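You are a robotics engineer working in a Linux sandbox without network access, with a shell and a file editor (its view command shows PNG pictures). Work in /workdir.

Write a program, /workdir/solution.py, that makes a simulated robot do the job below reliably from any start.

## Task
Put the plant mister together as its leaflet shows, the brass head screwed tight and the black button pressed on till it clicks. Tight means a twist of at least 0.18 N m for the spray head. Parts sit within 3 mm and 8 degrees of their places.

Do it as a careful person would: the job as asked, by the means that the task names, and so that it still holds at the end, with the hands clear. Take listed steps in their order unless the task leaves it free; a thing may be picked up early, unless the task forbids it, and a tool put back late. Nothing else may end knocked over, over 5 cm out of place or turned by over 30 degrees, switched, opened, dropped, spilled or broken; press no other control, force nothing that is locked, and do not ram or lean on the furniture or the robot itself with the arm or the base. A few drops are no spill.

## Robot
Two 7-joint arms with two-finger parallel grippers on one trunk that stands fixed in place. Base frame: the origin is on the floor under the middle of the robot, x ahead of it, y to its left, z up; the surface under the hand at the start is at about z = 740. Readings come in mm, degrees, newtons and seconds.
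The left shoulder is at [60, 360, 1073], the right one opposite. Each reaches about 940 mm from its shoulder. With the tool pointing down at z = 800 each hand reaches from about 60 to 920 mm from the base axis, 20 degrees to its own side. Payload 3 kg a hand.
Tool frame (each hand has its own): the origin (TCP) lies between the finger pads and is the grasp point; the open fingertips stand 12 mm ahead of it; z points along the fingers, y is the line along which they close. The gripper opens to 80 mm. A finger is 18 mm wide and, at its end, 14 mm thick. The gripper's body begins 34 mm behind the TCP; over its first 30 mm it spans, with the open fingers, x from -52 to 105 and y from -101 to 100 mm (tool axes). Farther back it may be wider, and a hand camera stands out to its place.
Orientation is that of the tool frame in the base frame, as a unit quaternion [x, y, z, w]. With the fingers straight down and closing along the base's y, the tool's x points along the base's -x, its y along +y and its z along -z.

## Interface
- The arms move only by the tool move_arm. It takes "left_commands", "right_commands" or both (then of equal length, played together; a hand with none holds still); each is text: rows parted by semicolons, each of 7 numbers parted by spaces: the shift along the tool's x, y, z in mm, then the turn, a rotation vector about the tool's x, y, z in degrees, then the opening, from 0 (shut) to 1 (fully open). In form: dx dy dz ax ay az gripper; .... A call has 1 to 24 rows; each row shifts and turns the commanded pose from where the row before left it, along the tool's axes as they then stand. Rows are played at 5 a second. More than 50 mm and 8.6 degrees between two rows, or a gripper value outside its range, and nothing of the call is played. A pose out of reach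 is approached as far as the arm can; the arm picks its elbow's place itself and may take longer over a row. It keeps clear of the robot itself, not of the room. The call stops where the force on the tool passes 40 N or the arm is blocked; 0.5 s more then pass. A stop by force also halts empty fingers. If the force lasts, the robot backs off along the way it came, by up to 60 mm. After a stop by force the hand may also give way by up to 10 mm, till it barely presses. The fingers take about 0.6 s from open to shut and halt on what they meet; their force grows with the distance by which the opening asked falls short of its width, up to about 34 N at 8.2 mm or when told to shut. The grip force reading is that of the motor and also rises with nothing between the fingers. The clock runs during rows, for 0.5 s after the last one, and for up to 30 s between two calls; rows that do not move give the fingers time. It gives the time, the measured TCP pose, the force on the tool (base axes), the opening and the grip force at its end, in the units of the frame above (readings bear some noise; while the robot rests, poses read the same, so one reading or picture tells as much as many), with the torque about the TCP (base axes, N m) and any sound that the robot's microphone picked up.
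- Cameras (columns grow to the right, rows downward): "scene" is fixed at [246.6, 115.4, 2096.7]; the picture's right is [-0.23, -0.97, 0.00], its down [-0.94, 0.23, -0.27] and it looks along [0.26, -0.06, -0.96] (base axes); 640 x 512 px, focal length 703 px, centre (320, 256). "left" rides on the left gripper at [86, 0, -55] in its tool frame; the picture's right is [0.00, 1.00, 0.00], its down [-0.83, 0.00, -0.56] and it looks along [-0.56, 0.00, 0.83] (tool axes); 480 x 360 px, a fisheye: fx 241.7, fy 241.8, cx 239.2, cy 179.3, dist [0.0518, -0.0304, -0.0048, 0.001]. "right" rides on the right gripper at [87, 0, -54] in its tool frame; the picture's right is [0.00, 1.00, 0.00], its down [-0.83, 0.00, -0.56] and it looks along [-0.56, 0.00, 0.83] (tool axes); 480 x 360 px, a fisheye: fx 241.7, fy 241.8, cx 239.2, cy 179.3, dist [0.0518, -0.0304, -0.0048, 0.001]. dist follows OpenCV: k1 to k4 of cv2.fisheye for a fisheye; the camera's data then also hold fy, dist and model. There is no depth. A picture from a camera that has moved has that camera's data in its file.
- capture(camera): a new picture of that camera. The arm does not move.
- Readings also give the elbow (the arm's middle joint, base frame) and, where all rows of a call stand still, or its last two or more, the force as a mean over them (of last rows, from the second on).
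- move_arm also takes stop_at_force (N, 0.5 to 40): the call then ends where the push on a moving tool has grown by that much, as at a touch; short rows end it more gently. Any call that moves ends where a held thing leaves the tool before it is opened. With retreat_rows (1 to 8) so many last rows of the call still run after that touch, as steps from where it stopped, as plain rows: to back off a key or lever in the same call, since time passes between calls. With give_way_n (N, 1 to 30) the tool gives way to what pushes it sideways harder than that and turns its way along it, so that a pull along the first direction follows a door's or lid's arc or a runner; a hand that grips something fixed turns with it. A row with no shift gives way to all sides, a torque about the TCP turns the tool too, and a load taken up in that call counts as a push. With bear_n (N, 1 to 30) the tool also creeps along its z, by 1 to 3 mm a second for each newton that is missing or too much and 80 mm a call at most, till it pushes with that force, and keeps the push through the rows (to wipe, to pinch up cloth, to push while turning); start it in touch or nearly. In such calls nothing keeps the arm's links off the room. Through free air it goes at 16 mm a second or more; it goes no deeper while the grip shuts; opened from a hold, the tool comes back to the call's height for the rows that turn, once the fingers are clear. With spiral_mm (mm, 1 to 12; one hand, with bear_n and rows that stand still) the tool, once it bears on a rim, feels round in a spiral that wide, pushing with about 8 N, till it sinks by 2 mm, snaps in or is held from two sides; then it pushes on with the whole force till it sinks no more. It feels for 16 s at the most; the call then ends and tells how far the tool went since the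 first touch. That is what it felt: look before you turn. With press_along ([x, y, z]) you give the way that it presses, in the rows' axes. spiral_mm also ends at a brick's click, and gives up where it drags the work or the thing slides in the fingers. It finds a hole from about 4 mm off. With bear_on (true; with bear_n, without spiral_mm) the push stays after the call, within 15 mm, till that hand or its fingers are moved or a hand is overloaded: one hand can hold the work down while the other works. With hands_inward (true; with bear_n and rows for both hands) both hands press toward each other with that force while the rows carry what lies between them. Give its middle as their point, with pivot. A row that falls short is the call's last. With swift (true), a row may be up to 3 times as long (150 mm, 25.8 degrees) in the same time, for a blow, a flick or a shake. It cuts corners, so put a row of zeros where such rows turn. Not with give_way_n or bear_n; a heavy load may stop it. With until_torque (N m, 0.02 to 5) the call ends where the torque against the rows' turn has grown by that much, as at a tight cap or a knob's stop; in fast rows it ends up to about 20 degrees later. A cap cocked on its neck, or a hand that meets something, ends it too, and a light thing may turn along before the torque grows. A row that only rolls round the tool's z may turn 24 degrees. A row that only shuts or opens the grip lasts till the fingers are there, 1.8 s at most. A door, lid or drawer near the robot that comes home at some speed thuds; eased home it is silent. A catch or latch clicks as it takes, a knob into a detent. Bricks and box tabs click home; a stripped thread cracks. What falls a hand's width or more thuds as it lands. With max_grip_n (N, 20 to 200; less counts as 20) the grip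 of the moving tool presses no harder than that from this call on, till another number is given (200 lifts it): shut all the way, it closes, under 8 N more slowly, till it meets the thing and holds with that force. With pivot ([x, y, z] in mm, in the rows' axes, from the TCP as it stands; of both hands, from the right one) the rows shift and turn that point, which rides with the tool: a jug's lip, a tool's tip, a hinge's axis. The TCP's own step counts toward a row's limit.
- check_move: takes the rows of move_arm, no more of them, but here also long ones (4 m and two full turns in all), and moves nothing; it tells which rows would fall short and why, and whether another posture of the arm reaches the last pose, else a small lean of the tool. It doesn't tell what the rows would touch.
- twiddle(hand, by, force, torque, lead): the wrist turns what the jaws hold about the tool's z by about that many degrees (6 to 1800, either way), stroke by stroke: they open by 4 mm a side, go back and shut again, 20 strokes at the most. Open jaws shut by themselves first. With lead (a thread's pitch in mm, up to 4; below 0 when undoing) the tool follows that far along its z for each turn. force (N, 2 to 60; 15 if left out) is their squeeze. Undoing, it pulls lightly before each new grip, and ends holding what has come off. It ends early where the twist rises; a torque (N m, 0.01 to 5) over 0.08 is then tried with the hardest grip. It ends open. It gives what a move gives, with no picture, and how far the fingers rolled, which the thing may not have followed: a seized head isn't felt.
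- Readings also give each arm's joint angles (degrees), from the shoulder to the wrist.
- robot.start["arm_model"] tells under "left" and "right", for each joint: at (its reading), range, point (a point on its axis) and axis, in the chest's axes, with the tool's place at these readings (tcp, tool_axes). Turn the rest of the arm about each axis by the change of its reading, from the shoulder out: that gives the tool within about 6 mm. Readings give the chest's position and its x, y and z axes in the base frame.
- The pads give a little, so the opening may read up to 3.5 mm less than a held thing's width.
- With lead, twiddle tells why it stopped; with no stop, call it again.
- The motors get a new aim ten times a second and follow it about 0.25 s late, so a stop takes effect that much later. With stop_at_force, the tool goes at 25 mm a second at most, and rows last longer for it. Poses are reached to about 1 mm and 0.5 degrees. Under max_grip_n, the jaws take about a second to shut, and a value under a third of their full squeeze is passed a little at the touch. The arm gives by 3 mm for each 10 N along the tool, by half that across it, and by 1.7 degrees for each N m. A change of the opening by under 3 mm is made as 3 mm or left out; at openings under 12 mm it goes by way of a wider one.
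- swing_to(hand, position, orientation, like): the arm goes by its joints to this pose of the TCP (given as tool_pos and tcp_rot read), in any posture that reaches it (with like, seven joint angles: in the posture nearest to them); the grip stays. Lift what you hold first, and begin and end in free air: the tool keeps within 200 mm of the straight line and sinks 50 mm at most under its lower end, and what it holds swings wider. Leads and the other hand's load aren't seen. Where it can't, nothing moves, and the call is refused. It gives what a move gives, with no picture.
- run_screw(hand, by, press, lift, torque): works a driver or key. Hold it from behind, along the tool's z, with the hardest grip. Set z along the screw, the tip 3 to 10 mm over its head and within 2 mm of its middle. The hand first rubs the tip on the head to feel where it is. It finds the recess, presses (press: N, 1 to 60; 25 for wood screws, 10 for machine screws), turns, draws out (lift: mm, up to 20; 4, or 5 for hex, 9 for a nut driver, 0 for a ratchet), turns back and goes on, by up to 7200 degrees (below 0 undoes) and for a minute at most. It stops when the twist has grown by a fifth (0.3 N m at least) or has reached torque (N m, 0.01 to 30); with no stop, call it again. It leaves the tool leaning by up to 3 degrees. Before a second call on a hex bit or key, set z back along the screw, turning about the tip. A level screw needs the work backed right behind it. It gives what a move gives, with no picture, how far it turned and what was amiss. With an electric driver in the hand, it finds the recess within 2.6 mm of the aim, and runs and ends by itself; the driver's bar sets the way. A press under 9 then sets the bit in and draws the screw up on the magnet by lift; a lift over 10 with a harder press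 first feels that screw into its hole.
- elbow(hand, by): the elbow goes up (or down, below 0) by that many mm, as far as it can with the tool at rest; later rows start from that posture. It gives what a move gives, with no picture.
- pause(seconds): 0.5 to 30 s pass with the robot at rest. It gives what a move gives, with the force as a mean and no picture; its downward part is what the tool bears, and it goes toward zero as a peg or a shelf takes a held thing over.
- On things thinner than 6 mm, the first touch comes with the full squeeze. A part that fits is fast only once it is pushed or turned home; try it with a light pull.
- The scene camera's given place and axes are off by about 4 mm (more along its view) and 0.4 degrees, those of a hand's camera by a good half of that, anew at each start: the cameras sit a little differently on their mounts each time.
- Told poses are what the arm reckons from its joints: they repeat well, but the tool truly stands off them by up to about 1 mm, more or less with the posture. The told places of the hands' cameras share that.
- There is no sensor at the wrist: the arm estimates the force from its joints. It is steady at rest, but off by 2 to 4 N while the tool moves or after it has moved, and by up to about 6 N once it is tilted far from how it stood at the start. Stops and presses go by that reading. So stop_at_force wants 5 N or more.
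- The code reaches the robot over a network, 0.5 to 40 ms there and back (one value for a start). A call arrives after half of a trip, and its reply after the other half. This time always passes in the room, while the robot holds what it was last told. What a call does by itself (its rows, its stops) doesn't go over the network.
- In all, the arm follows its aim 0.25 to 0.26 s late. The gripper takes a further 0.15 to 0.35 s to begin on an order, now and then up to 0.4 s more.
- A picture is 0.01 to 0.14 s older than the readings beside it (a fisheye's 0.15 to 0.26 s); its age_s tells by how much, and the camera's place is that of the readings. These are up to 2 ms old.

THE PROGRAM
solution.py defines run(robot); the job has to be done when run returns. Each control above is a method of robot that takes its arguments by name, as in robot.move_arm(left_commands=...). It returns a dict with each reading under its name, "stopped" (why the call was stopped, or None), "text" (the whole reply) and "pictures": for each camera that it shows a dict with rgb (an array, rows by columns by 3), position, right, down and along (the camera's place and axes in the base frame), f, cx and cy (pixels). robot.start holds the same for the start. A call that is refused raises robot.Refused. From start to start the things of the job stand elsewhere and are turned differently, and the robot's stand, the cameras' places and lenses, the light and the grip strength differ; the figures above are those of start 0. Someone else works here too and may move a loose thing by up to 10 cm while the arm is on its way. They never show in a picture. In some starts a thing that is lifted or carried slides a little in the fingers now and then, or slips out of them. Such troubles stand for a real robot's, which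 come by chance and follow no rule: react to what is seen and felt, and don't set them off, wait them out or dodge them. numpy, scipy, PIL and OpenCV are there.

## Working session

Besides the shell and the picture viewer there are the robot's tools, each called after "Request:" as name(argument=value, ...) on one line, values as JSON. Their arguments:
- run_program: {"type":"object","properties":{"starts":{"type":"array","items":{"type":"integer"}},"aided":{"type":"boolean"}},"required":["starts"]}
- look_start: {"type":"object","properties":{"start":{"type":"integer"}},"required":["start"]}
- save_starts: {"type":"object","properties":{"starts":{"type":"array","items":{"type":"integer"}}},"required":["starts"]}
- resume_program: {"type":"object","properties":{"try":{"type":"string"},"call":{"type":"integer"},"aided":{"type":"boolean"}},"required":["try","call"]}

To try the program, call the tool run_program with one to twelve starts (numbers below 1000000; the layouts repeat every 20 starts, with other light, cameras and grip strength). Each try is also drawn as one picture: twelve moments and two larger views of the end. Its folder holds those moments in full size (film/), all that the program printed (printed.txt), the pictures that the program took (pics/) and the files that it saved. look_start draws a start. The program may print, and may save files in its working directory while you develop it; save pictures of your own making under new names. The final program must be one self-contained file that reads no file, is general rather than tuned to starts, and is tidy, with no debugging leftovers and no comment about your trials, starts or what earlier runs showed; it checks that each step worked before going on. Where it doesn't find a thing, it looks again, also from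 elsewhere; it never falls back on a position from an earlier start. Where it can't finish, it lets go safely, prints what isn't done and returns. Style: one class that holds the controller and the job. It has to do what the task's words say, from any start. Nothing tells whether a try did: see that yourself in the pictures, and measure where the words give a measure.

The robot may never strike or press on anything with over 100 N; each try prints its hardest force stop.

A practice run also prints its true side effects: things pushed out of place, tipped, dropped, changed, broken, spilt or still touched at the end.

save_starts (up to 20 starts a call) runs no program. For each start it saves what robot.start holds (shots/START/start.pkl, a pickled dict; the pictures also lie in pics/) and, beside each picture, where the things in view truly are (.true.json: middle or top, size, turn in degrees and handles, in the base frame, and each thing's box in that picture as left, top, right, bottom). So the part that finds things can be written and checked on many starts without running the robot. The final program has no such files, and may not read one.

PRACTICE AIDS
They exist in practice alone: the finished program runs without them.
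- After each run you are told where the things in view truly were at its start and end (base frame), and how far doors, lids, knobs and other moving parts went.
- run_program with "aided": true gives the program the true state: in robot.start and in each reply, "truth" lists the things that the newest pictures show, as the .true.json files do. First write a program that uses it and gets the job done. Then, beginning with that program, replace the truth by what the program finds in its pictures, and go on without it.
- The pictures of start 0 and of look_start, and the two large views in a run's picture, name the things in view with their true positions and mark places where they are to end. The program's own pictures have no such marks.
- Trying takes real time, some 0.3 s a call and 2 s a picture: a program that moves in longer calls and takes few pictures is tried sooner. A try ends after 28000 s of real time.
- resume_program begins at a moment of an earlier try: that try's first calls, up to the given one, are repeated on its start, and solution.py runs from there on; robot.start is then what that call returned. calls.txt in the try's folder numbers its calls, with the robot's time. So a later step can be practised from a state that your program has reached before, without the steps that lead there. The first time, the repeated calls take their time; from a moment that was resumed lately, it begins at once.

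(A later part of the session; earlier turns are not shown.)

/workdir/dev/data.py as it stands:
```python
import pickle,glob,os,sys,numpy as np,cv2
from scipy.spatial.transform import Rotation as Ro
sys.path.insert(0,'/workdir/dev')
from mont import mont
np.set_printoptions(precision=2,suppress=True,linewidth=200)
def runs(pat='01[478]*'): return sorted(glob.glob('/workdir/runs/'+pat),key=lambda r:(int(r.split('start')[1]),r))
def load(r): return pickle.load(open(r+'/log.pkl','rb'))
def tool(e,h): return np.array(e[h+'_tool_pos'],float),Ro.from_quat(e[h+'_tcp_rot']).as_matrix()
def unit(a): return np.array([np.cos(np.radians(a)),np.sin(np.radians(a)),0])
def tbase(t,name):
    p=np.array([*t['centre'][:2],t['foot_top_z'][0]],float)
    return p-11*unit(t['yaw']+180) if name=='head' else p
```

Request:
run_program(starts=[72,79,75,82,83,65,66,67,68,69], aided=true)

```text
start 72: the program ran to its end; ended at 677 s after 427 calls; force stops 0; side effects: none; picture: runs/037_start72/film.png
truly, at the start (base frame, mm): mister bottle middle [563.0, 17.0, 797.0], turned 175.0 degrees; pump barrel middle [757.0, 163.0, 807.0], turned -90.0 degrees; pump spring middle [755.0, 113.0, 788.0], turned -90.0 degrees; pump plunger middle [755.0, 63.0, 793.0], turned -90.0 degrees; spray head middle [607.0, -97.0, 756.0], turned 12.0 degrees; thumb button middle [617.0, -174.0, 748.0], turned 175.0 degrees; corner post middle [537.0, -410.0, 819.0], turned 0.0 degrees; clear pane middle [687.0, -419.0, 803.0], turned 0.0 degrees; corner post middle [537.0, -460.0, 819.0], turned -90.0 degrees; clear pane middle [687.0, -463.0, 803.0], turned 0.0 degrees; corner post middle [537.0, -510.0, 819.0], turned -90.0 degrees; clear pane middle [687.0, -507.0,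 803.0], turned 0.0 degrees; pane holder middle [687.0, -485.0, 753.0], turned -90.0 degrees; post holder middle [537.0, -485.0, 753.0], turned -90.0 degrees; clear pane middle [687.0, -551.0, 803.0], turned 0.0 degrees; corner post middle [537.0, -560.0, 819.0], turned -180.0 degrees
truly, at the end (base frame, mm): mister bottle middle [570.0, 27.0, 797.0], turned -64.0 degrees; pump plunger middle [571.0, 28.0, 881.0], turned 22.0 degrees; spray head middle [581.0, 25.0, 861.0], turned 165.0 degrees; thumb button middle [571.0, 28.0, 911.0], turned -177.0 degrees; corner post middle [537.0, -460.0, 819.0], turned -90.0 degrees; corner post middle [537.0, -510.0, 819.0], turned -90.0 degrees; corner post middle [537.0, -410.0, 819.0], turned 0.0 degrees; corner post middle [537.0, -560.0, 819.0], turned -180.0 degrees; post holder middle [537.0, -485.0, 753.0], turned -90.0 degrees; clear pane middle [687.0, -463.0, 803.0], turned 0.0 degrees; clear pane middle [687.0, -507.0, 803.0], turned 0.0 degrees; clear pane middle [687.0, -419.0, 803.0], turned 0.0 degrees; clear pane middle [687.0, -551.0, 803.0], turned 0.0 degrees; pane holder middle [687.0, -485.0, 753.0], turned -90.0 degrees
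Trying again: the left hand was stopped: stopped in row 6 (left hand): the held thing left the tool; the commanded pose is now the measured one.
Trying again: the left hand was stopped: stopped in row 9 (left hand): the held thing left the tool; the commanded pose is now the measured one.
The mister is put together.

start 79: the program ran to its end; ended at 470 s after 332 calls; force stops 0; side effects: none; picture: runs/037_start79/film.png
truly, at the start (base frame, mm): mister bottle middle [701.0, -335.0, 797.0], turned 27.0 degrees; pump barrel middle [665.0, 38.0, 807.0], turned -72.0 degrees; pump spring middle [678.0, -9.0, 788.0], turned -72.0 degrees; pump plunger middle [694.0, -57.0, 793.0], turned -72.0 degrees; spray head middle [773.0, 71.0, 756.0], turned 100.0 degrees; thumb button middle [683.0, -183.0, 748.0], turned 83.0 degrees; corner post middle [587.0, -460.0, 819.0], turned 0.0 degrees; corner post middle [587.0, -510.0, 819.0], turned -90.0 degrees; clear pane middle [737.0, -469.0, 803.0], turned 0.0 degrees; corner post middle [587.0, -560.0, 819.0], turned -90.0 degrees; clear pane middle [737.0, -513.0, 803.0], turned 0.0 degrees; clear pane middle [737.0, -557.0, 803.0], turned 0.0 degrees; post holder middle [587.0, -535.0, 753.0], turned -90.0 degrees; corner post middle [587.0, -610.0, 819.0], turned -180.0 degrees; pane holder middle [737.0, -535.0, 753.0], turned -90.0 degrees; clear pane middle [737.0, -601.0, 803.0], turned 0.0 degrees
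truly, at the end (base frame, mm): mister bottle middle [543.0, -169.0, 797.0], turned 87.0 degrees; pump plunger middle [543.0, -168.0, 881.0], turned 15.0 degrees; spray head middle [553.0, -174.0, 861.0], turned 148.0 degrees; thumb button middle [543.0, -168.0, 911.0], turned 129.0 degrees; corner post middle [587.0, -460.0, 819.0], turned 0.0 degrees; corner post middle [587.0, -510.0, 819.0], turned -90.0 degrees; corner post middle [587.0, -560.0, 819.0], turned -90.0 degrees; corner post middle [587.0, -610.0, 819.0], turned -180.0 degrees; post holder middle [587.0, -535.0, 753.0], turned -90.0 degrees; clear pane middle [737.0, -469.0, 803.0], turned 0.0 degrees; clear pane middle [737.0, -513.0, 803.0], turned 0.0 degrees; clear pane middle [737.0, -557.0, 803.0], turned 0.0 degrees
The mister is put together.

start 75: the program ran to its end; ended at 388 s after 292 calls; force stops 0; side effects: none; picture: runs/037_start75/film.png
truly, at the start (base frame, mm): mister bottle middle [689.0, -19.0, 797.0], turned -167.0 degrees; pump barrel middle [524.0, 114.0, 807.0], turned -61.0 degrees; pump spring middle [546.0, 70.0, 788.0], turned -61.0 degrees; pump plunger middle [570.0, 26.0, 793.0], turned -61.0 degrees; spray head middle [638.0, -122.0, 756.0], turned 43.0 degrees; thumb button middle [689.0, -264.0, 748.0], turned 136.0 degrees; corner post middle [487.0, -510.0, 819.0], turned 0.0 degrees; corner post middle [487.0, -560.0, 819.0], turned -90.0 degrees; pump parts holder middle [546.0, 70.0, 761.0], turned -61.0 degrees; clear pane middle [637.0, -519.0, 803.0], turned 0.0 degrees; clear pane middle [637.0, -563.0, 803.0], turned 0.0 degrees; corner post middle [487.0, -610.0, 819.0], turned -90.0 degrees; clear pane middle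 [637.0, -607.0, 803.0], turned 0.0 degrees; post holder middle [487.0, -585.0, 753.0], turned -90.0 degrees; corner post middle [487.0, -660.0, 819.0], turned -180.0 degrees
truly, at the end (base frame, mm): mister bottle middle [710.0, 8.0, 797.0], turned -25.0 degrees; pump plunger middle [710.0, 8.0, 881.0], turned 129.0 degrees; spray head middle [721.0, 5.0, 861.0], turned 167.0 degrees; thumb button middle [710.0, 8.0, 911.0], turned 144.0 degrees; corner post middle [487.0, -510.0, 819.0], turned 0.0 degrees; corner post middle [487.0, -560.0, 819.0], turned -90.0 degrees; corner post middle [487.0, -610.0, 819.0], turned -90.0 degrees; corner post middle [487.0, -660.0, 819.0], turned -180.0 degrees; post holder middle [487.0, -585.0, 753.0], turned -90.0 degrees; clear pane middle [637.0, -519.0, 803.0], turned 0.0 degrees; clear pane middle [637.0, -563.0, 803.0], turned 0.0 degrees; clear pane middle [637.0, -607.0, 803.0], turned 0.0 degrees; clear pane middle [637.0, -651.0, 803.0], turned 0.0 degrees; pane holder middle [637.0, -585.0, 753.0], turned -90.0 degrees
The mister is put together.

start 82: the program ran to its end; ended at 771 s after 438 calls; force stops 1, the hardest at 40 N; side effects: none; picture: runs/037_start82/film.png
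truly, at the start (base frame, mm): mister bottle middle [626.0, -205.0, 797.0], turned -109.0 degrees; pump barrel middle [649.0, -22.0, 807.0], turned -86.0 degrees; pump spring middle [651.0, -71.0, 788.0], turned -86.0 degrees; pump plunger middle [654.0, -121.0, 793.0], turned -86.0 degrees; spray head middle [550.0, -299.0, 756.0], turned 178.0 degrees; thumb button middle [561.0, -68.0, 748.0], turned 161.0 degrees; corner post middle [487.0, -510.0, 819.0], turned 0.0 degrees; corner post middle [487.0, -560.0, 819.0], turned -90.0 degrees; pump parts holder middle [651.0, -71.0, 761.0], turned -86.0 degrees; clear pane middle [637.0, -519.0, 803.0], turned 0.0 degrees; corner post middle [487.0, -610.0, 819.0], turned -90.0 degrees; clear pane middle [637.0, -563.0, 803.0], turned 0.0 degrees; corner post middle [487.0, -660.0, 819.0], turned -180.0 degrees; clear pane middle [637.0, -607.0, 803.0], turned 0.0 degrees; post holder middle [487.0, -585.0, 753.0], turned -90.0 degrees
truly, at the end (base frame, mm): mister bottle middle [498.0, -180.0, 797.0], turned -111.0 degrees; pump barrel middle [498.0, -181.0, 811.0], turned -88.0 degrees; pump spring middle [497.0, -181.0, 834.0], turned -138.0 degrees; pump plunger middle [502.0, 81.0, 746.0], turned -19.0 degrees; spray head middle [550.0, -299.0, 756.0], turned 178.0 degrees; thumb button middle [561.0, -68.0, 748.0], turned 161.0 degrees; corner post middle [487.0, -510.0, 819.0], turned 0.0 degrees; corner post middle [487.0, -560.0, 819.0], turned -90.0 degrees; corner post middle [487.0, -610.0, 819.0], turned -90.0 degrees; corner post middle [487.0, -660.0, 819.0], turned -180.0 degrees; post holder middle [487.0, -585.0, 753.0], turned -90.0 degrees; clear pane middle [637.0, -519.0, 803.0],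 turned 0.0 degrees; clear pane middle [637.0, -563.0, 803.0], turned 0.0 degrees; clear pane middle [637.0, -607.0, 803.0], turned 0.0 degrees; clear pane middle [637.0, -651.0, 803.0], turned 0.0 degrees; pane holder middle [637.0, -585.0, 753.0], turned -90.0 degrees
Trying again: the right hand was stopped: stopped in row 4 (right hand): the held thing left the tool; the commanded pose is now the measured one.
Trying again: the right hand was stopped: stopped in row 6 (right hand): the force on the tool changed by as much as was asked; the commanded pose now lies on the row's line, as far along as the tool got.
Trying again: the right hand was stopped: stopped in row 2 (right hand): the force on the tool passed its limit at 40 N (the readings are from after the stop); the commanded pose is now the measured one.
Trying again: the right hand was stopped: stopped in row 3 (right hand): the force on the tool changed by as much as was asked; the commanded pose now lies on the row's line, as far along as the tool got.
Trying again: the right hand was stopped: stopped in row 2 (right hand): the force on the tool changed by as much as was asked; the commanded pose now lies on the row's line, as far along as the tool got.
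Trying again: the right hand was stopped: stopped in row 4 (right hand): the held thing left the tool; the commanded pose is now the measured one.
Trying again: the right hand was stopped: stopped in row 4 (right hand): the held thing left the tool; the commanded pose is now the measured one.
Stopped: the right hand was stopped: stopped in row 5 (right hand): the held thing left the tool; the commanded pose is now the measured one. Not done: the plunger put in, the head put on, the head screwed tight, the button clicked on.

start 83: the program ran to its end; ended at 457 s after 330 calls; force stops 0; side effects: none; picture: runs/037_start83/film.png
truly, at the start (base frame, mm): mister bottle middle [487.0, 133.0, 797.0], turned 14.0 degrees; pump barrel middle [667.0, 137.0, 807.0], turned -105.0 degrees; pump spring middle [653.0, 90.0, 788.0], turned -105.0 degrees; pump plunger middle [640.0, 41.0, 793.0], turned -105.0 degrees; spray head middle [691.0, -55.0, 756.0], turned -86.0 degrees; thumb button middle [650.0, -134.0, 748.0], turned 70.0 degrees; corner post middle [537.0, -360.0, 819.0], turned 0.0 degrees; clear pane middle [687.0, -369.0, 803.0], turned 0.0 degrees; clear pane middle [687.0, -413.0, 803.0], turned 0.0 degrees; corner post middle [537.0, -410.0, 819.0], turned -90.0 degrees; clear pane middle [687.0, -457.0, 803.0], turned 0.0 degrees; corner post middle [537.0, -460.0, 819.0], turned -90.0 degrees; pump parts holder middle [653.0, 90.0, 761.0], turned -105.0 degrees; mister leaflet middle [891.0, 20.0, 873.0], turned -90.0 degrees; pane holder middle [687.0, -435.0, 753.0], turned -90.0 degrees; clear pane middle [687.0, -501.0, 803.0], turned 0.0 degrees
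truly, at the end (base frame, mm): mister bottle middle [494.0, 147.0, 797.0], turned -163.0 degrees; pump plunger middle [495.0, 147.0, 881.0], turned 57.0 degrees; spray head middle [505.0, 145.0, 861.0], turned 170.0 degrees; thumb button middle [494.0, 147.0, 911.0], turned 58.0 degrees; corner post middle [537.0, -460.0, 819.0], turned -90.0 degrees; corner post middle [537.0, -510.0, 819.0], turned -180.0 degrees; corner post middle [537.0, -410.0, 819.0], turned -90.0 degrees; corner post middle [537.0, -360.0, 819.0], turned 0.0 degrees; post holder middle [537.0, -435.0, 753.0], turned -90.0 degrees; clear pane middle [687.0, -501.0, 803.0], turned 0.0 degrees; clear pane middle [687.0, -457.0, 803.0], turned 0.0 degrees; clear pane middle [687.0, -413.0, 803.0], turned 0.0 degrees; clear pane middle [687.0, -369.0, 803.0], turned 0.0 degrees; pane holder middle [687.0, -435.0, 753.0], turned -90.0 degrees
The mister is put together.

start 65: the program ran to its end; ended at 472 s after 340 calls; force stops 0; side effects: none; picture: runs/037_start65/film.png
truly, at the start (base frame, mm): mister bottle middle [473.0, 182.0, 797.0], turned -9.0 degrees; pump barrel middle [639.0, 121.0, 807.0], turned -86.0 degrees; pump spring middle [642.0, 71.0, 788.0], turned -86.0 degrees; pump plunger middle [645.0, 22.0, 793.0], turned -86.0 degrees; spray head middle [484.0, 13.0, 756.0], turned 171.0 degrees; thumb button middle [558.0, -37.0, 748.0], turned 146.0 degrees; corner post middle [487.0, -360.0, 819.0], turned 0.0 degrees; clear pane middle [637.0, -369.0, 803.0], turned 0.0 degrees; corner post middle [487.0, -410.0, 819.0], turned -90.0 degrees; clear pane middle [637.0, -413.0, 803.0], turned 0.0 degrees; pump parts holder middle [642.0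, 71.0, 761.0], turned -86.0 degrees; corner post middle [487.0, -460.0, 819.0], turned -90.0 degrees; clear pane middle [637.0, -457.0, 803.0], turned 0.0 degrees; post holder middle [487.0, -435.0, 753.0], turned -90.0 degrees; pane holder middle [637.0, -435.0, 753.0], turned -90.0 degrees; corner post middle [487.0, -510.0, 819.0], turned 180.0 degrees
truly, at the end (base frame, mm): mister bottle middle [520.0, 191.0, 797.0], turned 4.0 degrees; pump plunger middle [520.0, 191.0, 881.0], turned 8.0 degrees; spray head middle [531.0, 190.0, 861.0], turned 178.0 degrees; thumb button middle [520.0, 191.0, 911.0], turned 137.0 degrees; corner post middle [487.0, -460.0, 819.0], turned -90.0 degrees; corner post middle [487.0, -510.0, 819.0], turned 180.0 degrees; corner post middle [487.0, -410.0, 819.0], turned -90.0 degrees; corner post middle [487.0, -360.0, 819.0], turned 0.0 degrees; post holder middle [487.0, -435.0, 753.0], turned -90.0 degrees; clear pane middle [637.0, -501.0, 803.0], turned 0.0 degrees; clear pane middle [637.0, -457.0, 803.0], turned 0.0 degrees; clear pane middle [637.0, -413.0, 803.0], turned 0.0 degrees; clear pane middle [637.0, -369.0, 803.0], turned 0.0 degrees; pane holder middle [637.0, -435.0, 753.0], turned -90.0 degrees
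The mister is put together.

start 66: the program ran to its end; ended at 388 s after 283 calls; force stops 0; side effects: none; picture: runs/037_start66/film.png
truly, at the start (base frame, mm): mister bottle middle [500.0, -18.0, 797.0], turned 111.0 degrees; pump barrel middle [648.0, 117.0, 807.0], turned -113.0 degrees; pump spring middle [628.0, 72.0, 788.0], turned -113.0 degrees; pump plunger middle [608.0, 26.0, 793.0], turned -113.0 degrees; spray head middle [534.0, -124.0, 756.0], turned -167.0 degrees; thumb button middle [593.0, -258.0, 748.0], turned 31.0 degrees; corner post middle [487.0, -460.0, 819.0], turned 0.0 degrees; clear pane middle [637.0, -469.0, 803.0], turned 0.0 degrees; corner post middle [487.0, -510.0, 819.0], turned -90.0 degrees; pump parts holder middle [628.0, 72.0, 761.0], turned -113.0 degrees; clear pane middle [637.0, -513.0, 803.0], turned 0.0 degrees; mister leaflet middle [896.0, -92.0, 873.0], turned -82.0 degrees
truly, at the end (base frame, mm): mister bottle middle [515.0, -11.0, 797.0], turned 120.0 degrees; pump plunger middle [515.0, -11.0, 881.0], turned -114.0 degrees; spray head middle [525.0, -15.0, 861.0], turned 160.0 degrees; thumb button middle [515.0, -11.0, 911.0], turned 44.0 degrees; corner post middle [487.0, -460.0, 819.0], turned 0.0 degrees; corner post middle [487.0, -510.0, 819.0], turned -90.0 degrees; corner post middle [487.0, -560.0, 819.0], turned -90.0 degrees; corner post middle [487.0, -610.0, 819.0], turned -180.0 degrees; post holder middle [487.0, -535.0, 753.0], turned -90.0 degrees; clear pane middle [637.0, -469.0, 803.0], turned 0.0 degrees; clear pane middle [637.0, -513.0, 803.0], turned 0.0 degrees; clear pane middle [637.0, -557.0, 803.0], turned 0.0 degrees; clear pane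 middle [637.0, -601.0, 803.0], turned 0.0 degrees; pane holder middle [637.0, -535.0, 753.0], turned -90.0 degrees
The mister is put together.

start 67: the program ran to its end; ended at 477 s after 339 calls; force stops 0; side effects: none; picture: runs/037_start67/film.png
truly, at the start (base frame, mm): mister bottle middle [598.0, -101.0, 797.0], turned 15.0 degrees; pump barrel middle [519.0, 89.0, 807.0], turned -67.0 degrees; pump spring middle [536.0, 43.0, 788.0], turned -67.0 degrees; pump plunger middle [555.0, -3.0, 793.0], turned -67.0 degrees; spray head middle [640.0, -324.0, 756.0], turned 3.0 degrees; thumb button middle [711.0, -131.0, 748.0], turned -47.0 degrees; corner post middle [487.0, -460.0, 819.0], turned 0.0 degrees; corner post middle [487.0, -510.0, 819.0], turned -90.0 degrees; clear pane middle [637.0, -469.0, 803.0], turned 0.0 degrees; corner post middle [487.0, -560.0, 819.0], turned -90.0 degrees; clear pane middle [637.0, -513.0, 803.0], turned 0.0 degrees; post holder middle [487.0, -535.0, 753.0], turned -90.0 degrees; corner post middle [487.0, -610.0, 819.0], turned -180.0 degrees; clear pane middle [637.0, -557.0, 803.0], turned 0.0 degrees; pump parts holder middle [536.0, 43.0, 761.0], turned -67.0 degrees; pane holder middle [637.0, -535.0, 753.0], turned -90.0 degrees
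truly, at the end (base frame, mm): mister bottle middle [550.0, -157.0, 797.0], turned 145.0 degrees; pump plunger middle [550.0, -157.0, 881.0], turned 120.0 degrees; spray head middle [561.0, -160.0, 861.0], turned 165.0 degrees; thumb button middle [550.0, -157.0, 911.0], turned -47.0 degrees; corner post middle [487.0, -460.0, 819.0], turned 0.0 degrees; corner post middle [487.0, -510.0, 819.0], turned -90.0 degrees; corner post middle [487.0, -560.0, 819.0], turned -90.0 degrees; corner post middle [487.0, -610.0, 819.0], turned -180.0 degrees; post holder middle [487.0, -535.0, 753.0], turned -90.0 degrees; clear pane middle [637.0, -469.0, 803.0], turned 0.0 degrees; clear pane middle [637.0, -513.0, 803.0], turned 0.0 degrees; clear pane middle [637.0, -557.0, 803.0], turned 0.0 degrees; clear pane middle [637.0, -601.0, 803.0], turned 0.0 degrees; pane holder middle [637.0, -535.0, 753.0], turned -90.0 degrees
Trying again: the right hand was stopped: stopped in row 1 (right hand): the held thing left the tool; the commanded pose is now the measured one.
The mister is put together.

start 68: the program ran to its end; ended at 470 s after 326 calls; force stops 0; side effects: none; picture: runs/037_start68/film.png
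truly, at the start (base frame, mm): mister bottle middle [668.0, 62.0, 797.0], turned -125.0 degrees; pump barrel middle [742.0, 259.0, 807.0], turned -105.0 degrees; pump spring middle [727.0, 212.0, 788.0], turned -105.0 degrees; pump plunger middle [714.0, 164.0, 793.0], turned -105.0 degrees; spray head middle [531.0, -107.0, 756.0], turned -113.0 degrees; thumb button middle [577.0, -4.0, 748.0], turned -99.0 degrees; corner post middle [587.0, -360.0, 819.0], turned 0.0 degrees; clear pane middle [737.0, -369.0, 803.0], turned 0.0 degrees; corner post middle [587.0, -410.0, 819.0], turned -90.0 degrees; clear pane middle [737.0, -413.0, 803.0], turned 0.0 degrees; corner post middle [587.0, -460.0, 819.0], turned -90.0 degrees; mister leaflet middle [938.0, 32.0, 873.0], turned -98.0 degrees; clear pane middle [737.0, -457.0, 803.0], turned 0.0 degrees; post holder middle [587.0, -435.0, 753.0], turned -90.0 degrees; pump parts holder middle [727.0, 212.0, 761.0], turned -105.0 degrees; pane holder middle [737.0, -435.0, 753.0], turned -90.0 degrees
truly, at the end (base frame, mm): mister bottle middle [683.0, 74.0, 797.0], turned 90.0 degrees; pump plunger middle [684.0, 74.0, 881.0], turned -22.0 degrees; spray head middle [694.0, 75.0, 861.0], turned -176.0 degrees; thumb button middle [684.0, 74.0, 911.0], turned -149.0 degrees; corner post middle [587.0, -460.0, 819.0], turned -90.0 degrees; corner post middle [587.0, -510.0, 819.0], turned 180.0 degrees; corner post middle [587.0, -410.0, 819.0], turned -90.0 degrees; corner post middle [587.0, -360.0, 819.0], turned 0.0 degrees; post holder middle [587.0, -435.0, 753.0], turned -90.0 degrees; clear pane middle [737.0, -501.0, 803.0], turned 0.0 degrees; clear pane middle [737.0, -457.0, 803.0], turned 0.0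 degrees; clear pane middle [737.0, -413.0, 803.0], turned 0.0 degrees; clear pane middle [737.0, -369.0, 803.0], turned 0.0 degrees
The mister is put together.

start 69: the program ran to its end; ended at 444 s after 335 calls; force stops 0; side effects: none; picture: runs/037_start69/film.png
truly, at the start (base frame, mm): mister bottle middle [654.0, -205.0, 797.0], turned -36.0 degrees; pump barrel middle [507.0, 82.0, 807.0], turned -114.0 degrees; pump spring middle [486.0, 37.0, 788.0], turned -114.0 degrees; pump plunger middle [466.0, -8.0, 793.0], turned -114.0 degrees; spray head middle [594.0, -298.0, 756.0], turned -28.0 degrees; thumb button middle [614.0, 7.0, 748.0], turned -119.0 degrees; corner post middle [487.0, -460.0, 819.0], turned 0.0 degrees; clear pane middle [637.0, -469.0, 803.0], turned 0.0 degrees; corner post middle [487.0, -510.0, 819.0], turned -90.0 degrees; clear pane middle [637.0, -513.0, 803.0], turned 0.0 degrees; corner post middle [487.0, -560.0, 819.0], turned -90.0 degrees; clear pane middle [637.0, -557.0, 803.0], turned 0.0 degrees; pump parts holder middle [486.0, 37.0, 761.0], turned -114.0 degrees; clear pane middle [637.0, -601.0, 803.0], turned 0.0 degrees; corner post middle [487.0, -610.0, 819.0], turned -180.0 degrees; pane holder middle [637.0, -535.0, 753.0], turned -90.0 degrees
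truly, at the end (base frame, mm): mister bottle middle [584.0, -136.0, 797.0], turned 112.0 degrees; pump plunger middle [584.0, -136.0, 881.0], turned 46.0 degrees; spray head middle [593.0, -143.0, 861.0], turned 139.0 degrees; thumb button middle [584.0, -136.0, 911.0], turned 132.0 degrees; corner post middle [487.0, -460.0, 819.0], turned 0.0 degrees; corner post middle [487.0, -510.0, 819.0], turned -90.0 degrees; corner post middle [487.0, -560.0, 819.0], turned -90.0 degrees; corner post middle [487.0, -610.0, 819.0], turned -180.0 degrees; post holder middle [487.0, -535.0, 753.0], turned -90.0 degrees; clear pane middle [637.0, -469.0, 803.0], turned 0.0 degrees; clear pane middle [637.0, -513.0, 803.0], turned 0.0 degrees; clear pane middle [637.0, -557.0, 803.0], turned 0.0 degrees; clear pane middle [637.0, -601.0, 803.0], turned 0.0 degrees; pane holder middle [637.0, -535.0, 753.0], turned -90.0 degrees
The mister is put together.
```

```bash
cd /workdir; cat runs/037_start82/dev.txt; echo; cat runs/037_start72/dev.txt | head -60; grep -E "twist|area" runs/037*/dev.txt
```

```text
14 survey None {'bottle': 2, 'barrel': 2, 'spring': 2, 'plunger': 2, 'head': 2, 'button': 2} nozzle 2.0
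37 survey None {'bottle': 3, 'barrel': 1, 'spring': 2, 'plunger': 1, 'head': 2, 'button': 1} nozzle 4.0
47 pick right bottle w 28.1 inhand err [-1.9 -0.3  0. ]
68 pick right barrel w 18.5 inhand err [-0.5 -1.3 -1. ]
72 aim barrel err [-1.2 -1.9] inhand err [-0.9 -1.2 -1. ]
75 lowered barrel calls 3 stops 0
80 sits barrel True 0.74 1.6 true 10.0 0
92 pick right spring w 10.9 inhand err [-1.  -0.1  0. ]
96 aim spring err [ 0.  -1.2] inhand err [-0.4 -0.5 -0.5]
98 lowered spring calls 2 stops 0
105 area spring True [59.25]
115 pick right plunger w 9.1 inhand err [-0.1  0.  -0. ]
133 find plunger 4 True tilt 91 b 90 true 91 err [ 0.3 -1.  -0.5] at [ 695. -211.  746.]
133 survey None {'bottle': 2, 'plunger': 32, 'head': 2, 'button': 1} nozzle 2.0
147 find plunger 3 True tilt 91 b 89 true 91 err [ 1.3  0.6 -0.5] at [ 695. -211.  746.]
147 grip right plunger yaw -91 lean 0 upright None release 0 w 12 room 0
169 find plunger 4 True tilt 91 b 90 true 91 err [ 0.2 -0.7 -0.5] at [ 695. -211.  746.]
169 survey None {'bottle': 3, 'plunger': 32, 'head': 2, 'button': 2} nozzle 2.0
183 find plunger 3 True tilt 91 b 90 true 91 err [ 1.2  0.4 -0.5] at [ 695. -211.  746.]
183 grip right plunger yaw -90 lean -1.4320961841649478 upright 90 release None w 9 room 1
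206 find plunger 4 True tilt 91 b 90 true 91 err [-0.  -0.7 -0.5] at [ 695. -211.  746.]
206 survey None {'bottle': 2, 'plunger': 32, 'head': 2, 'button': 2} nozzle 2.0
220 find plunger 3 True tilt 91 b 90 true 91 err [ 1.1  0.4 -0.5] at [ 695. -211.  746.]
220 grip right plunger yaw 90 lean 0 upright None release 0 w 12 room 0
242 find plunger 4 True tilt 91 b 90 true 91 err [-0.  -0.9 -0.5] at [ 695. -211.  746.]
242 survey None {'bottle': 3, 'plunger': 32, 'head': 2, 'button': 1} nozzle 2.0
256 find plunger 3 True tilt 91 b 90 true 91 err [ 0.9  0.7 -0.5] at [ 695. -211.  746.]
256 grip right plunger yaw 90 lean 25 upright None release 25 w 9 room 1
279 find plunger 4 True tilt 91 b 90 true 91 err [-0.1 -0.6 -0.5] at [ 695. -211.  746.]
279 survey None {'bottle': 3, 'plunger': 32, 'head': 1, 'button': 1} nozzle 2.0
293 find plunger 3 True tilt 91 b 90 true 91 err [ 1.2  0.6 -0.5] at [ 695. -211.  746.]
293 grip right plunger yaw 90 lean -25 upright None release -25 w 9 room 1
298 pick right plunger w 8.5 inhand err [ 23.2  -0.9 -22.1]
317 find plunger 4 True tilt 91 b 89 true 91 err [-0.5 -1.  -0.5] at [ 696. -212.  746.]
317 survey None {'bottle': 3, 'plunger': 32, 'head': 2, 'button': 2} nozzle 2.0
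331 find plunger 3 True tilt 91 b 89 true 91 err [ 0.3  0.4 -0.5] at [ 696. -212.  746.]
331 grip right plunger yaw -1 lean 25 upright None release 25 w 62 room 6
336 pick right plunger w 61.1 inhand err [  3.5 -30.3  -8.4]
358 find plunger 3 True tilt 91 b 165 true 91 err [ 0.1  0.4 -0.5] at [ 640. -260.  746.]
358 grip right plunger yaw 165 lean 0 upright None release 0 w 12 room 15
364 pick right plunger w 11.3 inhand err [ 32.2   0.5 -10.2]
387 find plunger 3 True tilt 91 b -137 true 91 err [ 0.5 -0.3 -0.5] at [481.  42. 746.]
387 grip right plunger yaw 43 lean -1.4320961841649336 upright 90 release None w 9 room 30
393 pick right plunger w 8.6 inhand err [-32.1   0.4  -9.5]
412 find plunger 4 True tilt 91 b -136 true 91 err [-0.9 -1.8 -0.5] at [469.  43. 746.]
412 survey None {'bottle': 2, 'plunger': 29, 'head': 2, 'button': 2} nozzle 2.0
426 find plunger 3 True tilt 91 b -136 true 91 err [ 1.1 -0.4 -0.5] at [469.  43. 746.]
426 grip right plunger yaw 44 lean -1.432096184164891 upright 90 release None w 9 room 30
432 pick right plunger w 8.8 inhand err [-30.9  -0.1  -8.6]
438 END {'bottle': (np.float64(0.0), np.float64(0.0), 0), 'barrel': (np.float64(1.0), np.float64(10.0), 0), 'spring': (np.float64(1.4), np.float64(78.0), 0), 'plunger': (np.float64(261.0), np.float64(-4.0), 91), 'head': (np.float64(125.5), np.float64(0.0), 0), 'button': (np.float64(128.5), np.float64(0.0), 0)}

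14 survey None {'bottle': 2, 'barrel': 2, 'spring': 5, 'plunger': 4, 'head': 2, 'button': 2} nozzle 0.0
25 pick left barrel w 18.4 inhand err [-1.  -1.1 -0. ]
45 find barrel 4 True tilt 84 b -144 true 84 err [-2.7  0.8  0. ] at [669.  97. 750.]
45 survey None {'bottle': 2, 'barrel': 60, 'spring': 5, 'plunger': 4, 'head': 2, 'button': 2} nozzle 0.0
61 find barrel 3 True tilt 84 b -144 true 84 err [-0.5 -0.5  0. ] at [669.  97. 750.]
61 grip left barrel yaw -144 lean 25 upright None release 25 w 19 room 13
68 pick left barrel w 18.4 inhand err [62.4  0.7  9.2]
90 find barrel 3 True tilt 84 b 162 true 85 err [0.1 0.3 1. ] at [600. 179. 749.]
90 grip left barrel yaw -18 lean 0 upright 84 release None w 18 room 30
95 pick left barrel w 17.8 inhand err [-60.3   0.5 -17.8]
114 find barrel 4 True tilt 84 b -18 true 84 err [-1.9  0.4  0. ] at [611. 177. 750.]
114 survey None {'bottle': 2, 'barrel': 63, 'spring': 5, 'plunger': 4, 'head': 2, 'button': 2} nozzle 0.0
130 find barrel 3 True tilt 84 b -17 true 84 err [-0.4 -0.2  0. ] at [611. 177. 750.]
130 grip left barrel yaw -17 lean 0 upright None release 0 w 18 room 17
136 pick left barrel w 18.0 inhand err [ 61.5   0.3 -17.9]
158 find barrel 3 True tilt 84 b 163 true 85 err [-0.7  0.6  1. ] at [618. 181. 749.]
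158 grip left barrel yaw -17 lean 0 upright 84 release None w 18 room 30
164 pick left barrel w 18.0 inhand err [-60.5  -0.8 -18.3]
168 aim barrel err [ 0.5 -1.8] inhand err [-61.4  -1.3 -28.4]
172 lowered barrel calls 4 stops 0
177 sits barrel True 0.61 3.2 true 10.0 0
189 pick left spring w 10.6 inhand err [ 0.3 -0.9  0. ]
193 aim spring err [ 1.9 -0.2] inhand err [-0.4 -0.4 -0.3]
196 lowered spring calls 3 stops 0
203 area spring True [43.25]
213 pick left plunger w 9.0 inhand err [ 1.3 -0.  -0. ]
217 aim plunger err [ 2.4 -0.9] inhand err [ 1.6 -0.7 -0.4]
220 lowered plunger calls 3 stops 0
225 sits plunger True 0.99 1.2 true 110.0 0
238 pick right head w 36.7 inhand err [-0.6  0.2 -0.1]
242 aim head err [1.7 0.1] inhand err [-1.   0.5 -0. ]
245 lowered head calls 3 stops 0
250 sits head True 0.51 1.8 true 112.0 0
254 over 0 lag 1 nozzle err 0 xy [-0.7  0.3  0. ] h 112.0 rel 240.0
266 over 123 lag 1 nozzle err 2 xy [ 0.2 -0.1 -0. ] h 112.0 rel 132.0
279 over 303 lag 0 nozzle err 1 xy [-0.8 -0.6  0. ] h 110.0 rel 318.0
292 over 483 lag 0 nozzle err 0 xy [-0.4  0.2  0. ] h 109.0 rel 144.0
305 over 662 lag 2 nozzle err 2 xy [-1.   0.2  0. ] h 108.0 rel 328.0
318 over 841 lag 0 nozzle err 1 xy [-0.8 -0.2 -0. ] h 107.0 rel 150.0
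331 over 1020 lag 0 nozzle err 0 xy [-0.6 -0.4 -0. ] h 105.0 rel 336.0
344 over 1201 lag 0 nozzle err -1 xy [-1.1 -0.5 -0. ] h 105.0 rel 237.0
356 over 1326 lag 1 nozzle err 0 xy [-0.2 -0.6  0. ] h 105.0 rel 236.0
368 hold -64 height 106.5 w 57.4
373 over 1325 lag 0 nozzle err 0 xy [-0.4 -0.5  0. ] h 105.0 rel 236.0
392 twist 0.6 calls 24 head went 7.0 grip 41.6 h 105.0
409 pick right button w 24.1 inhand err [-0.9 -0.2  0. ]
413 aim button err [0.1 0.3] inhand err [-0.7  0.3 -0.4]
417 lowered button calls 4 stops 0
422 sits button True 0.92 2.1 true 164.0 0
427 END {'bottle': (np.float64(0.0), np.float64(0.0), 0), 'barrel': (np.float64(1.0), np.float64(10.0), 0), 'spring': (np.float64(1.4), np.float64(78.0), 0), 'plunger': (np.float64(1.4), np.float64(110.0), 0), 'head': (np.float64(0.9), np.float64(105.0), 0), 'button': (np.float64(1.4), np.float64(164.0), 0)}
runs/037_start65/dev.txt:108 area spring True [41.75]
runs/037_start65/dev.txt:306 twist 0.35 calls 28 head went 5.0 grip 22.7 h 105.0
runs/037_start66/dev.txt:62 area spring True [57.0]
runs/037_start66/dev.txt:248 twist 0.51 calls 20 head went 5.0 grip 41.9 h 105.0
runs/037_start67/dev.txt:121 area spring True [61.0]
runs/037_start67/dev.txt:306 twist 0.55 calls 23 head went 5.0 grip 33.1 h 105.0
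runs/037_start68/dev.txt:62 area spring True [49.75]
runs/037_start68/dev.txt:269 twist 0.56 calls 25 head went 6.0 grip 45.8 h 105.0
runs/037_start69/dev.txt:87 area spring True [74.75, 57.0]
runs/037_start69/dev.txt:299 twist 0.36 calls 27 head went 6.0 grip 29.5 h 105.0
runs/037_start72/dev.txt:203 area spring True [43.25]
runs/037_start72/dev.txt:392 twist 0.6 calls 24 head went 7.0 grip 41.6 h 105.0
runs/037_start75/dev.txt:64 area spring True [65.0]
runs/037_start75/dev.txt:256 twist 0.51 calls 28 head went 5.0 grip 28.3 h 104.0
runs/037_start79/dev.txt:85 area spring True [47.5]
runs/037_start79/dev.txt:276 twist 0.53 calls 25 head went 5.0 grip 34.7 h 105.0
runs/037_start82/dev.txt:105 area spring True [59.25]
runs/037_start83/dev.txt:65 area spring True [52.25]
runs/037_start83/dev.txt:271 twist 0.37 calls 27 head went 5.0 grip 27.2 h 105.0
```

```bash
cd /workdir; cat dev/lg.py; cat dev/pics.py; cat dev/t22.py
```

```text
import pickle,sys,numpy as np
from scipy.spatial.transform import Rotation as Ro
L=pickle.load(open('/workdir/runs/'+sys.argv[1]+'/log.pkl','rb'))
a,b=int(sys.argv[2]),int(sys.argv[3]); parts=sys.argv[4].split(',') if len(sys.argv)>4 else []
for e in L[a:b]:
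    if e['kind']=='pause': continue
    tag=e['tag'].split('/'); s=f"{e['n']} {'/'.join(tag[-3:])[-26:]}"
    for h in (sys.argv[5].split(',') if len(sys.argv)>5 else ('left','right')):
        R=Ro.from_quat(e[h+'_tcp_rot']).as_matrix(); yaw=np.degrees(np.arctan2(R[1,1],R[0,1]))-90
        s+=f" |{h[0]}{e[h+'_tool_pos']} y{yaw%360:.0f} w{e[h+'_width']} F{[round(v) for v in e[h+'_force']]} Mz{e[h+'_moment'][2]}"
    for p in parts:
        t=e['truth'].get(p)
        if t: s+=f" {p[:2]}{[int(v) for v in t['centre']]}y{t['yaw']:.0f}t{t['tilt']}"
    print(s.replace(', ',','),(e['stopped'] or '')[:90],e['heard'] or '')
import sys; sys.path.insert(0,'/workdir/dev')
from data import *
ims=[];lab=[]
for a in sys.argv[1:]:
    r,_,rng=a.partition(':'); L=load('/workdir/runs/'+r); lo,hi=(int(v) for v in rng.split('-')) if rng else (0,9999)
    for e in L[lo:hi+1]:
        if e['kind']=='capture':
            for k,p in e['pictures'].items(): ims.append(p['rgb']); lab.append(f"{r[9:]}:{e['n']} {k[0]} {e['tag'][-40:]}")
mont(ims[:12],'/tmp/a.png',cols=min(4,len(ims)),labels=lab); print(len(ims))
from t19 import *
import time
def show(r,i,n,name):
    L=load('/workdir/runs/'+r); C=cams(L); V=views_at(L,C,i,n); j=job_at(L,i); j.mistaken=[]; t=truth_at(L,i)[name]; c=np.array(t['centre'],float); p=M.PARTS[name]
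    tb=M.chart(V); region=(M.ndimage.uniform_filter(tb.wood,31)>0.35)&(tb.leaflet<20) if n==4 else M.apart(M.GRID,c)<40
    t0=time.time(); known=[q for o in j.at if o!=name for q in j.pieces(o)]; W=[M.masked(v,known) for v in V]
    P=sorted(j.as_laid_out(W,name,region)+j.as_fallen(W,name,region),key=lambda q:-q.score)
    print(r,i,name,t['tilt'],' '.join(f"{q.score:.2f}@{np.linalg.norm(q.base+q.axis*p.length/2-c):.0f}/t{M.tilt(q.axis):.0f}/b{M.bearing(q.axis):.0f}" for q in P[:6]),f'{time.time()-t0:.0f}s')
    row=[]
    for v in V:
        im=cv2.resize(v.rgb,None,fx=3,fy=3,interpolation=cv2.INTER_CUBIC)
        if P:
            e=M.outline(v,M.slices(name,P[0].base,P[0].axis),0)
            for x,y in M.project(v,e.points): cv2.circle(im,(int(3*x+1),int(3*y+1)),1,(255,0,0),-1)
        row.append(cv2.getRectSubPix(im,(270,270),tuple(float(x) for x in 3*M.project(v,c[None])[0])))
    while len(row)<4: row.append(row[0]*0)
    return np.hstack(row)
if __name__=='__main__':
    ims=[show(a.split(':')[0],int(a.split(':')[1]),int(a.split(':')[2]),a.split(':')[3]) for a in sys.argv[1:]]
    mont(ims,'/tmp/a.png',cols=1)
```

```bash
cd /workdir; python3 dev/lg.py 037_start82 113 122 plunger right; python3 dev/lg.py 037_start82 147 156 plunger right;  python3 dev/lg.py 037_start82 183 193 plunger right; python3 dev/lg.py 037_start82 293 304 plunger right; python3 dev/lg.py 037_start82 331 346 plunger right; python3 dev/lg.py 037_start82 358 372 plunger right; python3 dev/lg.py 037_start82 390 398 plunger right; python3 dev/lg.py 037_start82 429 438 plunger right; python3 dev/pics.py 037_start82:134-147
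```

```text
113 pick/move/glide |r[653.8,-120.8,842.1] y10 w34.8 F[-1,0,1] Mz-0.29 pl[654,-121,793]y-86t0  
114 pick/move/glide |r[654.0,-122.1,822.1] y10 w34.8 F[0,0,2] Mz-0.16 pl[654,-121,793]y-86t0  
115 pick/pick/jaws |r[653.9,-122.0,822.1] y10 w9.1 F[0,0,2] Mz-0.13 pl[654,-122,793]y-86t1  
116 carry/move/glide |r[654.1,-122.4,904.9] y10 w0.0 F[0,1,1] Mz-0.08 pl[671,-209,746]y174t91 stopped in row 4 (right hand): the held thing left the tool; the commanded pose is now the thud
117 clear_hands/jaws |r[654.2,-122.4,905.1] y10 w30.0 F[0,0,1] Mz-0.05 pl[695,-211,746]y-2t91  
118 travel/move/glide |r[654.0,-122.8,1010.0] y10 w30.0 F[0,1,-1] Mz-0.25 pl[695,-211,746]y-2t91  
119 travel/move/glide |r[379.8,-479.7,1049.8] y0 w30.0 F[1,0,1] Mz-0.14 pl[695,-211,746]y-2t91  
120 clear_hands/jaws |r[380.1,-479.4,1050.0] y0 w30.0 F[1,0,1] Mz-0.05 pl[695,-211,746]y-2t91  
121 travel/move/glide |r[379.7,-479.2,1050.5] y0 w30.0 F[-1,-1,2] Mz-0.19 pl[695,-211,746]y-2t91  
147 reach_for/examine/look |r[696.0,-211.9,912.8] y93 w80.0 F[0,0,1] Mz-0.05 pl[695,-211,746]y-2t91  
148 travel/move/glide |r[695.1,-211.8,1009.7] y93 w27.4 F[1,-1,1] Mz-0.09 pl[695,-211,746]y-2t91  
149 travel/move/glide |r[696.3,-232.7,1010.2] y293 w27.4 F[-1,0,1] Mz-0.21 pl[695,-211,746]y-2t91  
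150 travel/move/glide |r[696.2,-235.1,1010.2] y269 w27.4 F[0,0,0] Mz-0.02 pl[695,-211,746]y-2t91  
151 pick/move/glide |r[695.3,-235.5,776.4] y270 w27.4 F[-1,-1,1] Mz-0.09 pl[695,-211,746]y-2t91 stopped in row 6 (right hand): the force on the tool changed by as much as was asked; the  
152 clear_hands/jaws |r[694.8,-236.5,776.2] y270 w37.4 F[0,0,1] Mz-0.18 pl[695,-211,746]y-2t91  
153 travel/move/glide |r[694.1,-236.2,1010.3] y270 w37.4 F[-1,0,1] Mz-0.25 pl[695,-211,746]y-2t91  
154 travel/move/glide |r[380.8,-480.3,1049.0] y0 w37.4 F[0,0,1] Mz0.04 pl[695,-211,746]y-2t91  
155 clear_hands/jaws |r[380.9,-479.8,1049.3] y0 w37.4 F[-1,0,0] Mz-0.11 pl[695,-211,746]y-2t91  
183 reach_for/examine/look |r[695.6,-211.8,897.6] y93 w79.6 F[0,1,-1] Mz-0.2 pl[695,-211,746]y-2t91  
184 travel/move/glide |r[695.3,-211.4,1010.7] y93 w24.7 F[0,-1,1] Mz-0.23 pl[695,-211,746]y-2t91  
185 travel/move/glide |r[696.3,-185.2,1010.4] y293 w24.7 F[1,0,1] Mz-0.14 pl[695,-211,746]y-2t91  
186 travel/move/glide |r[696.5,-181.6,1010.2] y269 w24.7 F[0,0,1] Mz-0.15 pl[695,-211,746]y-2t91  
187 pick/move/glide |r[696.2,-180.8,773.5] y270 w24.7 F[1,0,1] Mz-0.15 pl[695,-211,746]y-2t91  
188 pick/move/glide |r[696.9,-182.4,773.4] y270 w24.7 F[0,0,2] Mz-0.09 pl[695,-211,746]y-2t91  
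189 pick/move/glide |r[698.0,-181.8,770.7] y270 w24.7 F[0,0,0] Mz-0.11 pl[695,-211,746]y-2t91 stopped in row 2 (right hand): the force on the tool passed its limit at 40 N (the reading 
190 clear_hands/jaws |r[698.0,-181.8,770.7] y270 w34.7 F[0,0,0] Mz-0.09 pl[695,-211,746]y-2t91  
191 travel/move/glide |r[698.9,-183.0,1010.7] y270 w34.7 F[1,0,1] Mz0.0 pl[695,-211,746]y-2t91  
192 travel/move/glide |r[380.0,-480.2,1049.0] y0 w34.7 F[0,0,1] Mz0.07 pl[695,-211,746]y-2t91  
293 reach_for/examine/look |r[695.1,-212.0,852.6] y93 w80.0 F[-1,-2,1] Mz-0.25 pl[695,-211,746]y-2t91  
294 travel/move/glide |r[694.8,-212.3,1010.7] y93 w25.2 F[-1,0,1] Mz-0.18 pl[695,-211,746]y-2t91  
295 travel/move/glide |r[696.2,-181.0,1009.7] y90 w25.2 F[-2,-1,0] Mz-0.24 pl[695,-211,746]y-2t91  
296 pick/move/glide |r[695.9,-181.1,775.6] y90 w25.2 F[-2,0,2] Mz-0.24 pl[695,-211,746]y-2t91  
297 pick/move/glide |r[695.6,-182.3,755.7] y90 w25.2 F[-5,0,3] Mz-0.34 pl[695,-211,746]y-2t91  
298 pick/pick/jaws |r[695.9,-181.8,756.3] y89 w8.5 F[-3,-1,1] Mz-0.32 pl[695,-211,746]y-2t91  
299 carry/move/glide |r[695.9,-181.6,826.6] y89 w0.0 F[-3,0,0] Mz-0.23 pl[696,-212,746]y-3t91 stopped in row 4 (right hand): the held thing left the tool; the commanded pose is now the 
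300 clear_hands/jaws |r[696.0,-181.6,826.7] y89 w30.0 F[-3,0,0] Mz-0.25 pl[696,-212,746]y-3t91  
301 travel/move/glide |r[695.4,-181.5,1010.0] y89 w30.0 F[-1,-1,0] Mz-0.07 pl[696,-212,746]y-3t91  
302 travel/move/glide |r[379.8,-479.4,1048.6] y0 w30.0 F[-1,0,2] Mz0.04 pl[696,-212,746]y-3t91  
303 clear_hands/jaws |r[379.7,-479.3,1048.7] y0 w30.0 F[0,0,2] Mz-0.02 pl[696,-212,746]y-3t91  
331 reach_for/examine/look |r[695.0,-214.2,852.8] y93 w79.6 F[0,0,-1] Mz-0.15 pl[696,-212,746]y-3t91  
332 travel/move/glide |r[695.9,-214.0,1010.3] y93 w79.6 F[-1,-1,0] Mz-0.22 pl[696,-212,746]y-3t91  
333 travel/move/glide |r[696.4,-209.9,1009.3] y359 w79.6 F[0,0,0] Mz-0.13 pl[696,-212,746]y-3t91  
334 pick/move/glide |r[696.0,-211.4,776.1] y359 w79.6 F[1,0,1] Mz-0.03 pl[696,-212,746]y-3t91  
335 pick/move/glide |r[696.1,-211.3,755.8] y358 w79.6 F[0,0,0] Mz-0.22 pl[696,-212,746]y-3t91  
336 pick/pick/jaws |r[696.2,-211.3,755.6] y358 w61.1 F[0,0,0] Mz-0.21 pl[696,-212,746]y-2t91  
337 carry/move/glide |r[696.9,-211.8,795.4] y358 w61.1 F[1,0,-2] Mz0.09 pl[696,-212,786]y-2t90  
338 carry/move/glide |r[639.8,-260.0,796.8] y75 w61.1 F[2,0,0] Mz-0.37 pl[640,-261,787]y75t90  
339 carry/move/glide |r[640.1,-260.0,780.2] y74 w61.1 F[2,0,0] Mz0.0 pl[640,-261,771]y74t90  
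340 set_down/move/glide |r[639.7,-260.5,781.0] y75 w61.1 F[2,0,0] Mz-0.08 pl[639,-261,771]y74t91  
341 lay_out/set_down/glide |r[639.7,-259.9,755.4] y75 w61.1 F[2,0,4] Mz-0.2 pl[639,-261,746]y74t91  
342 set_down/let_go/jaws |r[640.2,-259.9,755.3] y75 w79.7 F[4,0,4] Mz-0.22 pl[640,-260,746]y74t91  
343 let_go/move/glide |r[639.5,-259.7,799.2] y75 w80.0 F[2,1,-1] Mz-0.06 pl[640,-260,746]y74t91  
344 travel/move/glide |r[640.7,-258.6,1009.9] y75 w80.0 F[2,-1,1] Mz-0.17 pl[640,-260,746]y74t91  
345 travel/move/glide |r[640.4,-260.3,1010.5] y290 w80.0 F[1,0,0] Mz-0.22 pl[640,-260,746]y74t91  
358 reach_for/examine/look |r[640.5,-259.3,806.9] y90 w80.0 F[0,-1,1] Mz-0.2 pl[640,-260,746]y74t91  
359 travel/move/glide |r[639.4,-259.4,1010.7] y90 w27.9 F[0,0,0] Mz-0.2 pl[640,-260,746]y74t91  
360 travel/move/glide |r[664.4,-266.0,1009.7] y165 w27.9 F[0,-1,0] Mz-0.12 pl[640,-260,746]y74t91  
361 pick/move/glide |r[664.3,-265.4,772.0] y165 w27.9 F[0,0,1] Mz-0.14 pl[640,-260,746]y74t91  
362 pick/move/glide |r[664.0,-265.8,773.0] y165 w27.9 F[-1,-1,1] Mz-0.21 pl[640,-260,746]y74t91  
363 pick/move/glide |r[664.1,-265.9,753.1] y165 w27.9 F[-1,0,0] Mz-0.13 pl[640,-260,746]y74t91  
364 pick/pick/jaws |r[664.6,-266.3,753.1] y165 w11.3 F[-1,0,1] Mz-0.21 pl[639,-259,746]y73t92  
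365 carry/move/glide |r[664.6,-266.0,823.3] y165 w11.3 F[-1,-1,0] Mz-0.15 pl[639,-259,816]y73t91  
366 carry/move/glide |r[500.6,59.3,821.8] y224 w11.3 F[0,0,0] Mz-0.02 pl[481,41,815]y131t92  
367 carry/move/glide |r[500.0,61.0,778.7] y224 w11.3 F[-1,0,1] Mz0.13 pl[481,43,772]y131t92  
368 set_down/move/glide |r[500.3,59.7,777.9] y224 w11.3 F[1,-1,0] Mz0.05 pl[481,42,771]y131t92  
369 lay_out/set_down/glide |r[499.7,60.1,752.7] y224 w11.3 F[2,0,2] Mz-0.01 pl[481,42,746]y132t91  
370 set_down/let_go/jaws |r[499.5,60.2,752.7] y223 w31.3 F[1,1,1] Mz-0.14 pl[481,42,746]y131t91  
371 let_go/move/glide |r[499.8,59.9,797.7] y224 w31.3 F[1,0,0] Mz-0.27 pl[481,42,746]y131t91  
390 pick/move/glide |r[460.3,20.9,773.1] y43 w24.7 F[0,0,0] Mz-0.22 pl[481,42,746]y131t91  
391 pick/move/glide |r[460.7,22.4,773.2] y43 w24.7 F[0,1,-1] Mz-0.02 pl[481,42,746]y131t91  
392 pick/move/glide |r[459.4,21.4,753.1] y43 w24.7 F[0,0,2] Mz0.07 pl[481,42,746]y131t91  
393 pick/pick/jaws |r[459.4,21.4,753.2] y43 w8.6 F[1,0,2] Mz0.07 pl[481,41,746]y132t91  
394 carry/move/glide |r[460.2,21.7,830.2] y43 w0.0 F[0,-1,0] Mz-0.19 pl[469,43,746]y-43t91 stopped in row 4 (right hand): the held thing left the tool; the commanded pose is now the 
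395 clear_hands/jaws |r[460.2,21.7,830.2] y43 w30.0 F[0,0,0] Mz-0.14 pl[469,43,746]y-43t91  
396 travel/move/glide |r[460.2,20.9,1009.6] y43 w30.0 F[0,1,0] Mz-0.03 pl[469,43,746]y-43t91  
397 travel/move/glide |r[379.4,-478.9,1051.6] y0 w30.0 F[1,2,2] Mz0.04 pl[469,43,746]y-43t91  
429 pick/move/glide |r[448.0,22.6,773.2] y45 w24.7 F[1,1,0] Mz-0.01 pl[469,43,746]y-43t91  
430 pick/move/glide |r[450.1,23.0,773.1] y44 w24.7 F[1,2,0] Mz-0.09 pl[469,43,746]y-43t91  
431 pick/move/glide |r[448.3,22.6,753.0] y44 w24.7 F[0,0,0] Mz-0.02 pl[469,43,746]y-43t91  
432 pick/pick/jaws |r[448.5,22.1,752.8] y44 w8.8 F[1,0,0] Mz-0.05 pl[470,43,746]y-43t91  
433 carry/move/glide |r[448.7,20.5,961.8] y44 w8.8 F[0,0,0] Mz0.02 pl[470,41,955]y-43t91  
434 carry/move/glide |r[466.8,-56.7,961.9] y77 w0.0 F[0,-1,0] Mz-0.16 pl[502,80,748]y-15t94 stopped in row 5 (right hand): the held thing left the tool; the commanded pose is now the thud
435 clear_hands/jaws |r[466.7,-56.3,962.0] y77 w30.0 F[0,0,0] Mz-0.12 pl[502,81,746]y-19t91  
436 travel/move/glide |r[466.4,-56.5,1010.0] y77 w30.0 F[0,1,0] Mz-0.01 pl[502,81,746]y-19t91  
437 travel/move/glide |r[380.5,-480.3,1050.7] y360 w30.0 F[1,0,0] Mz-0.28 pl[502,81,746]y-19t91  
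3
```

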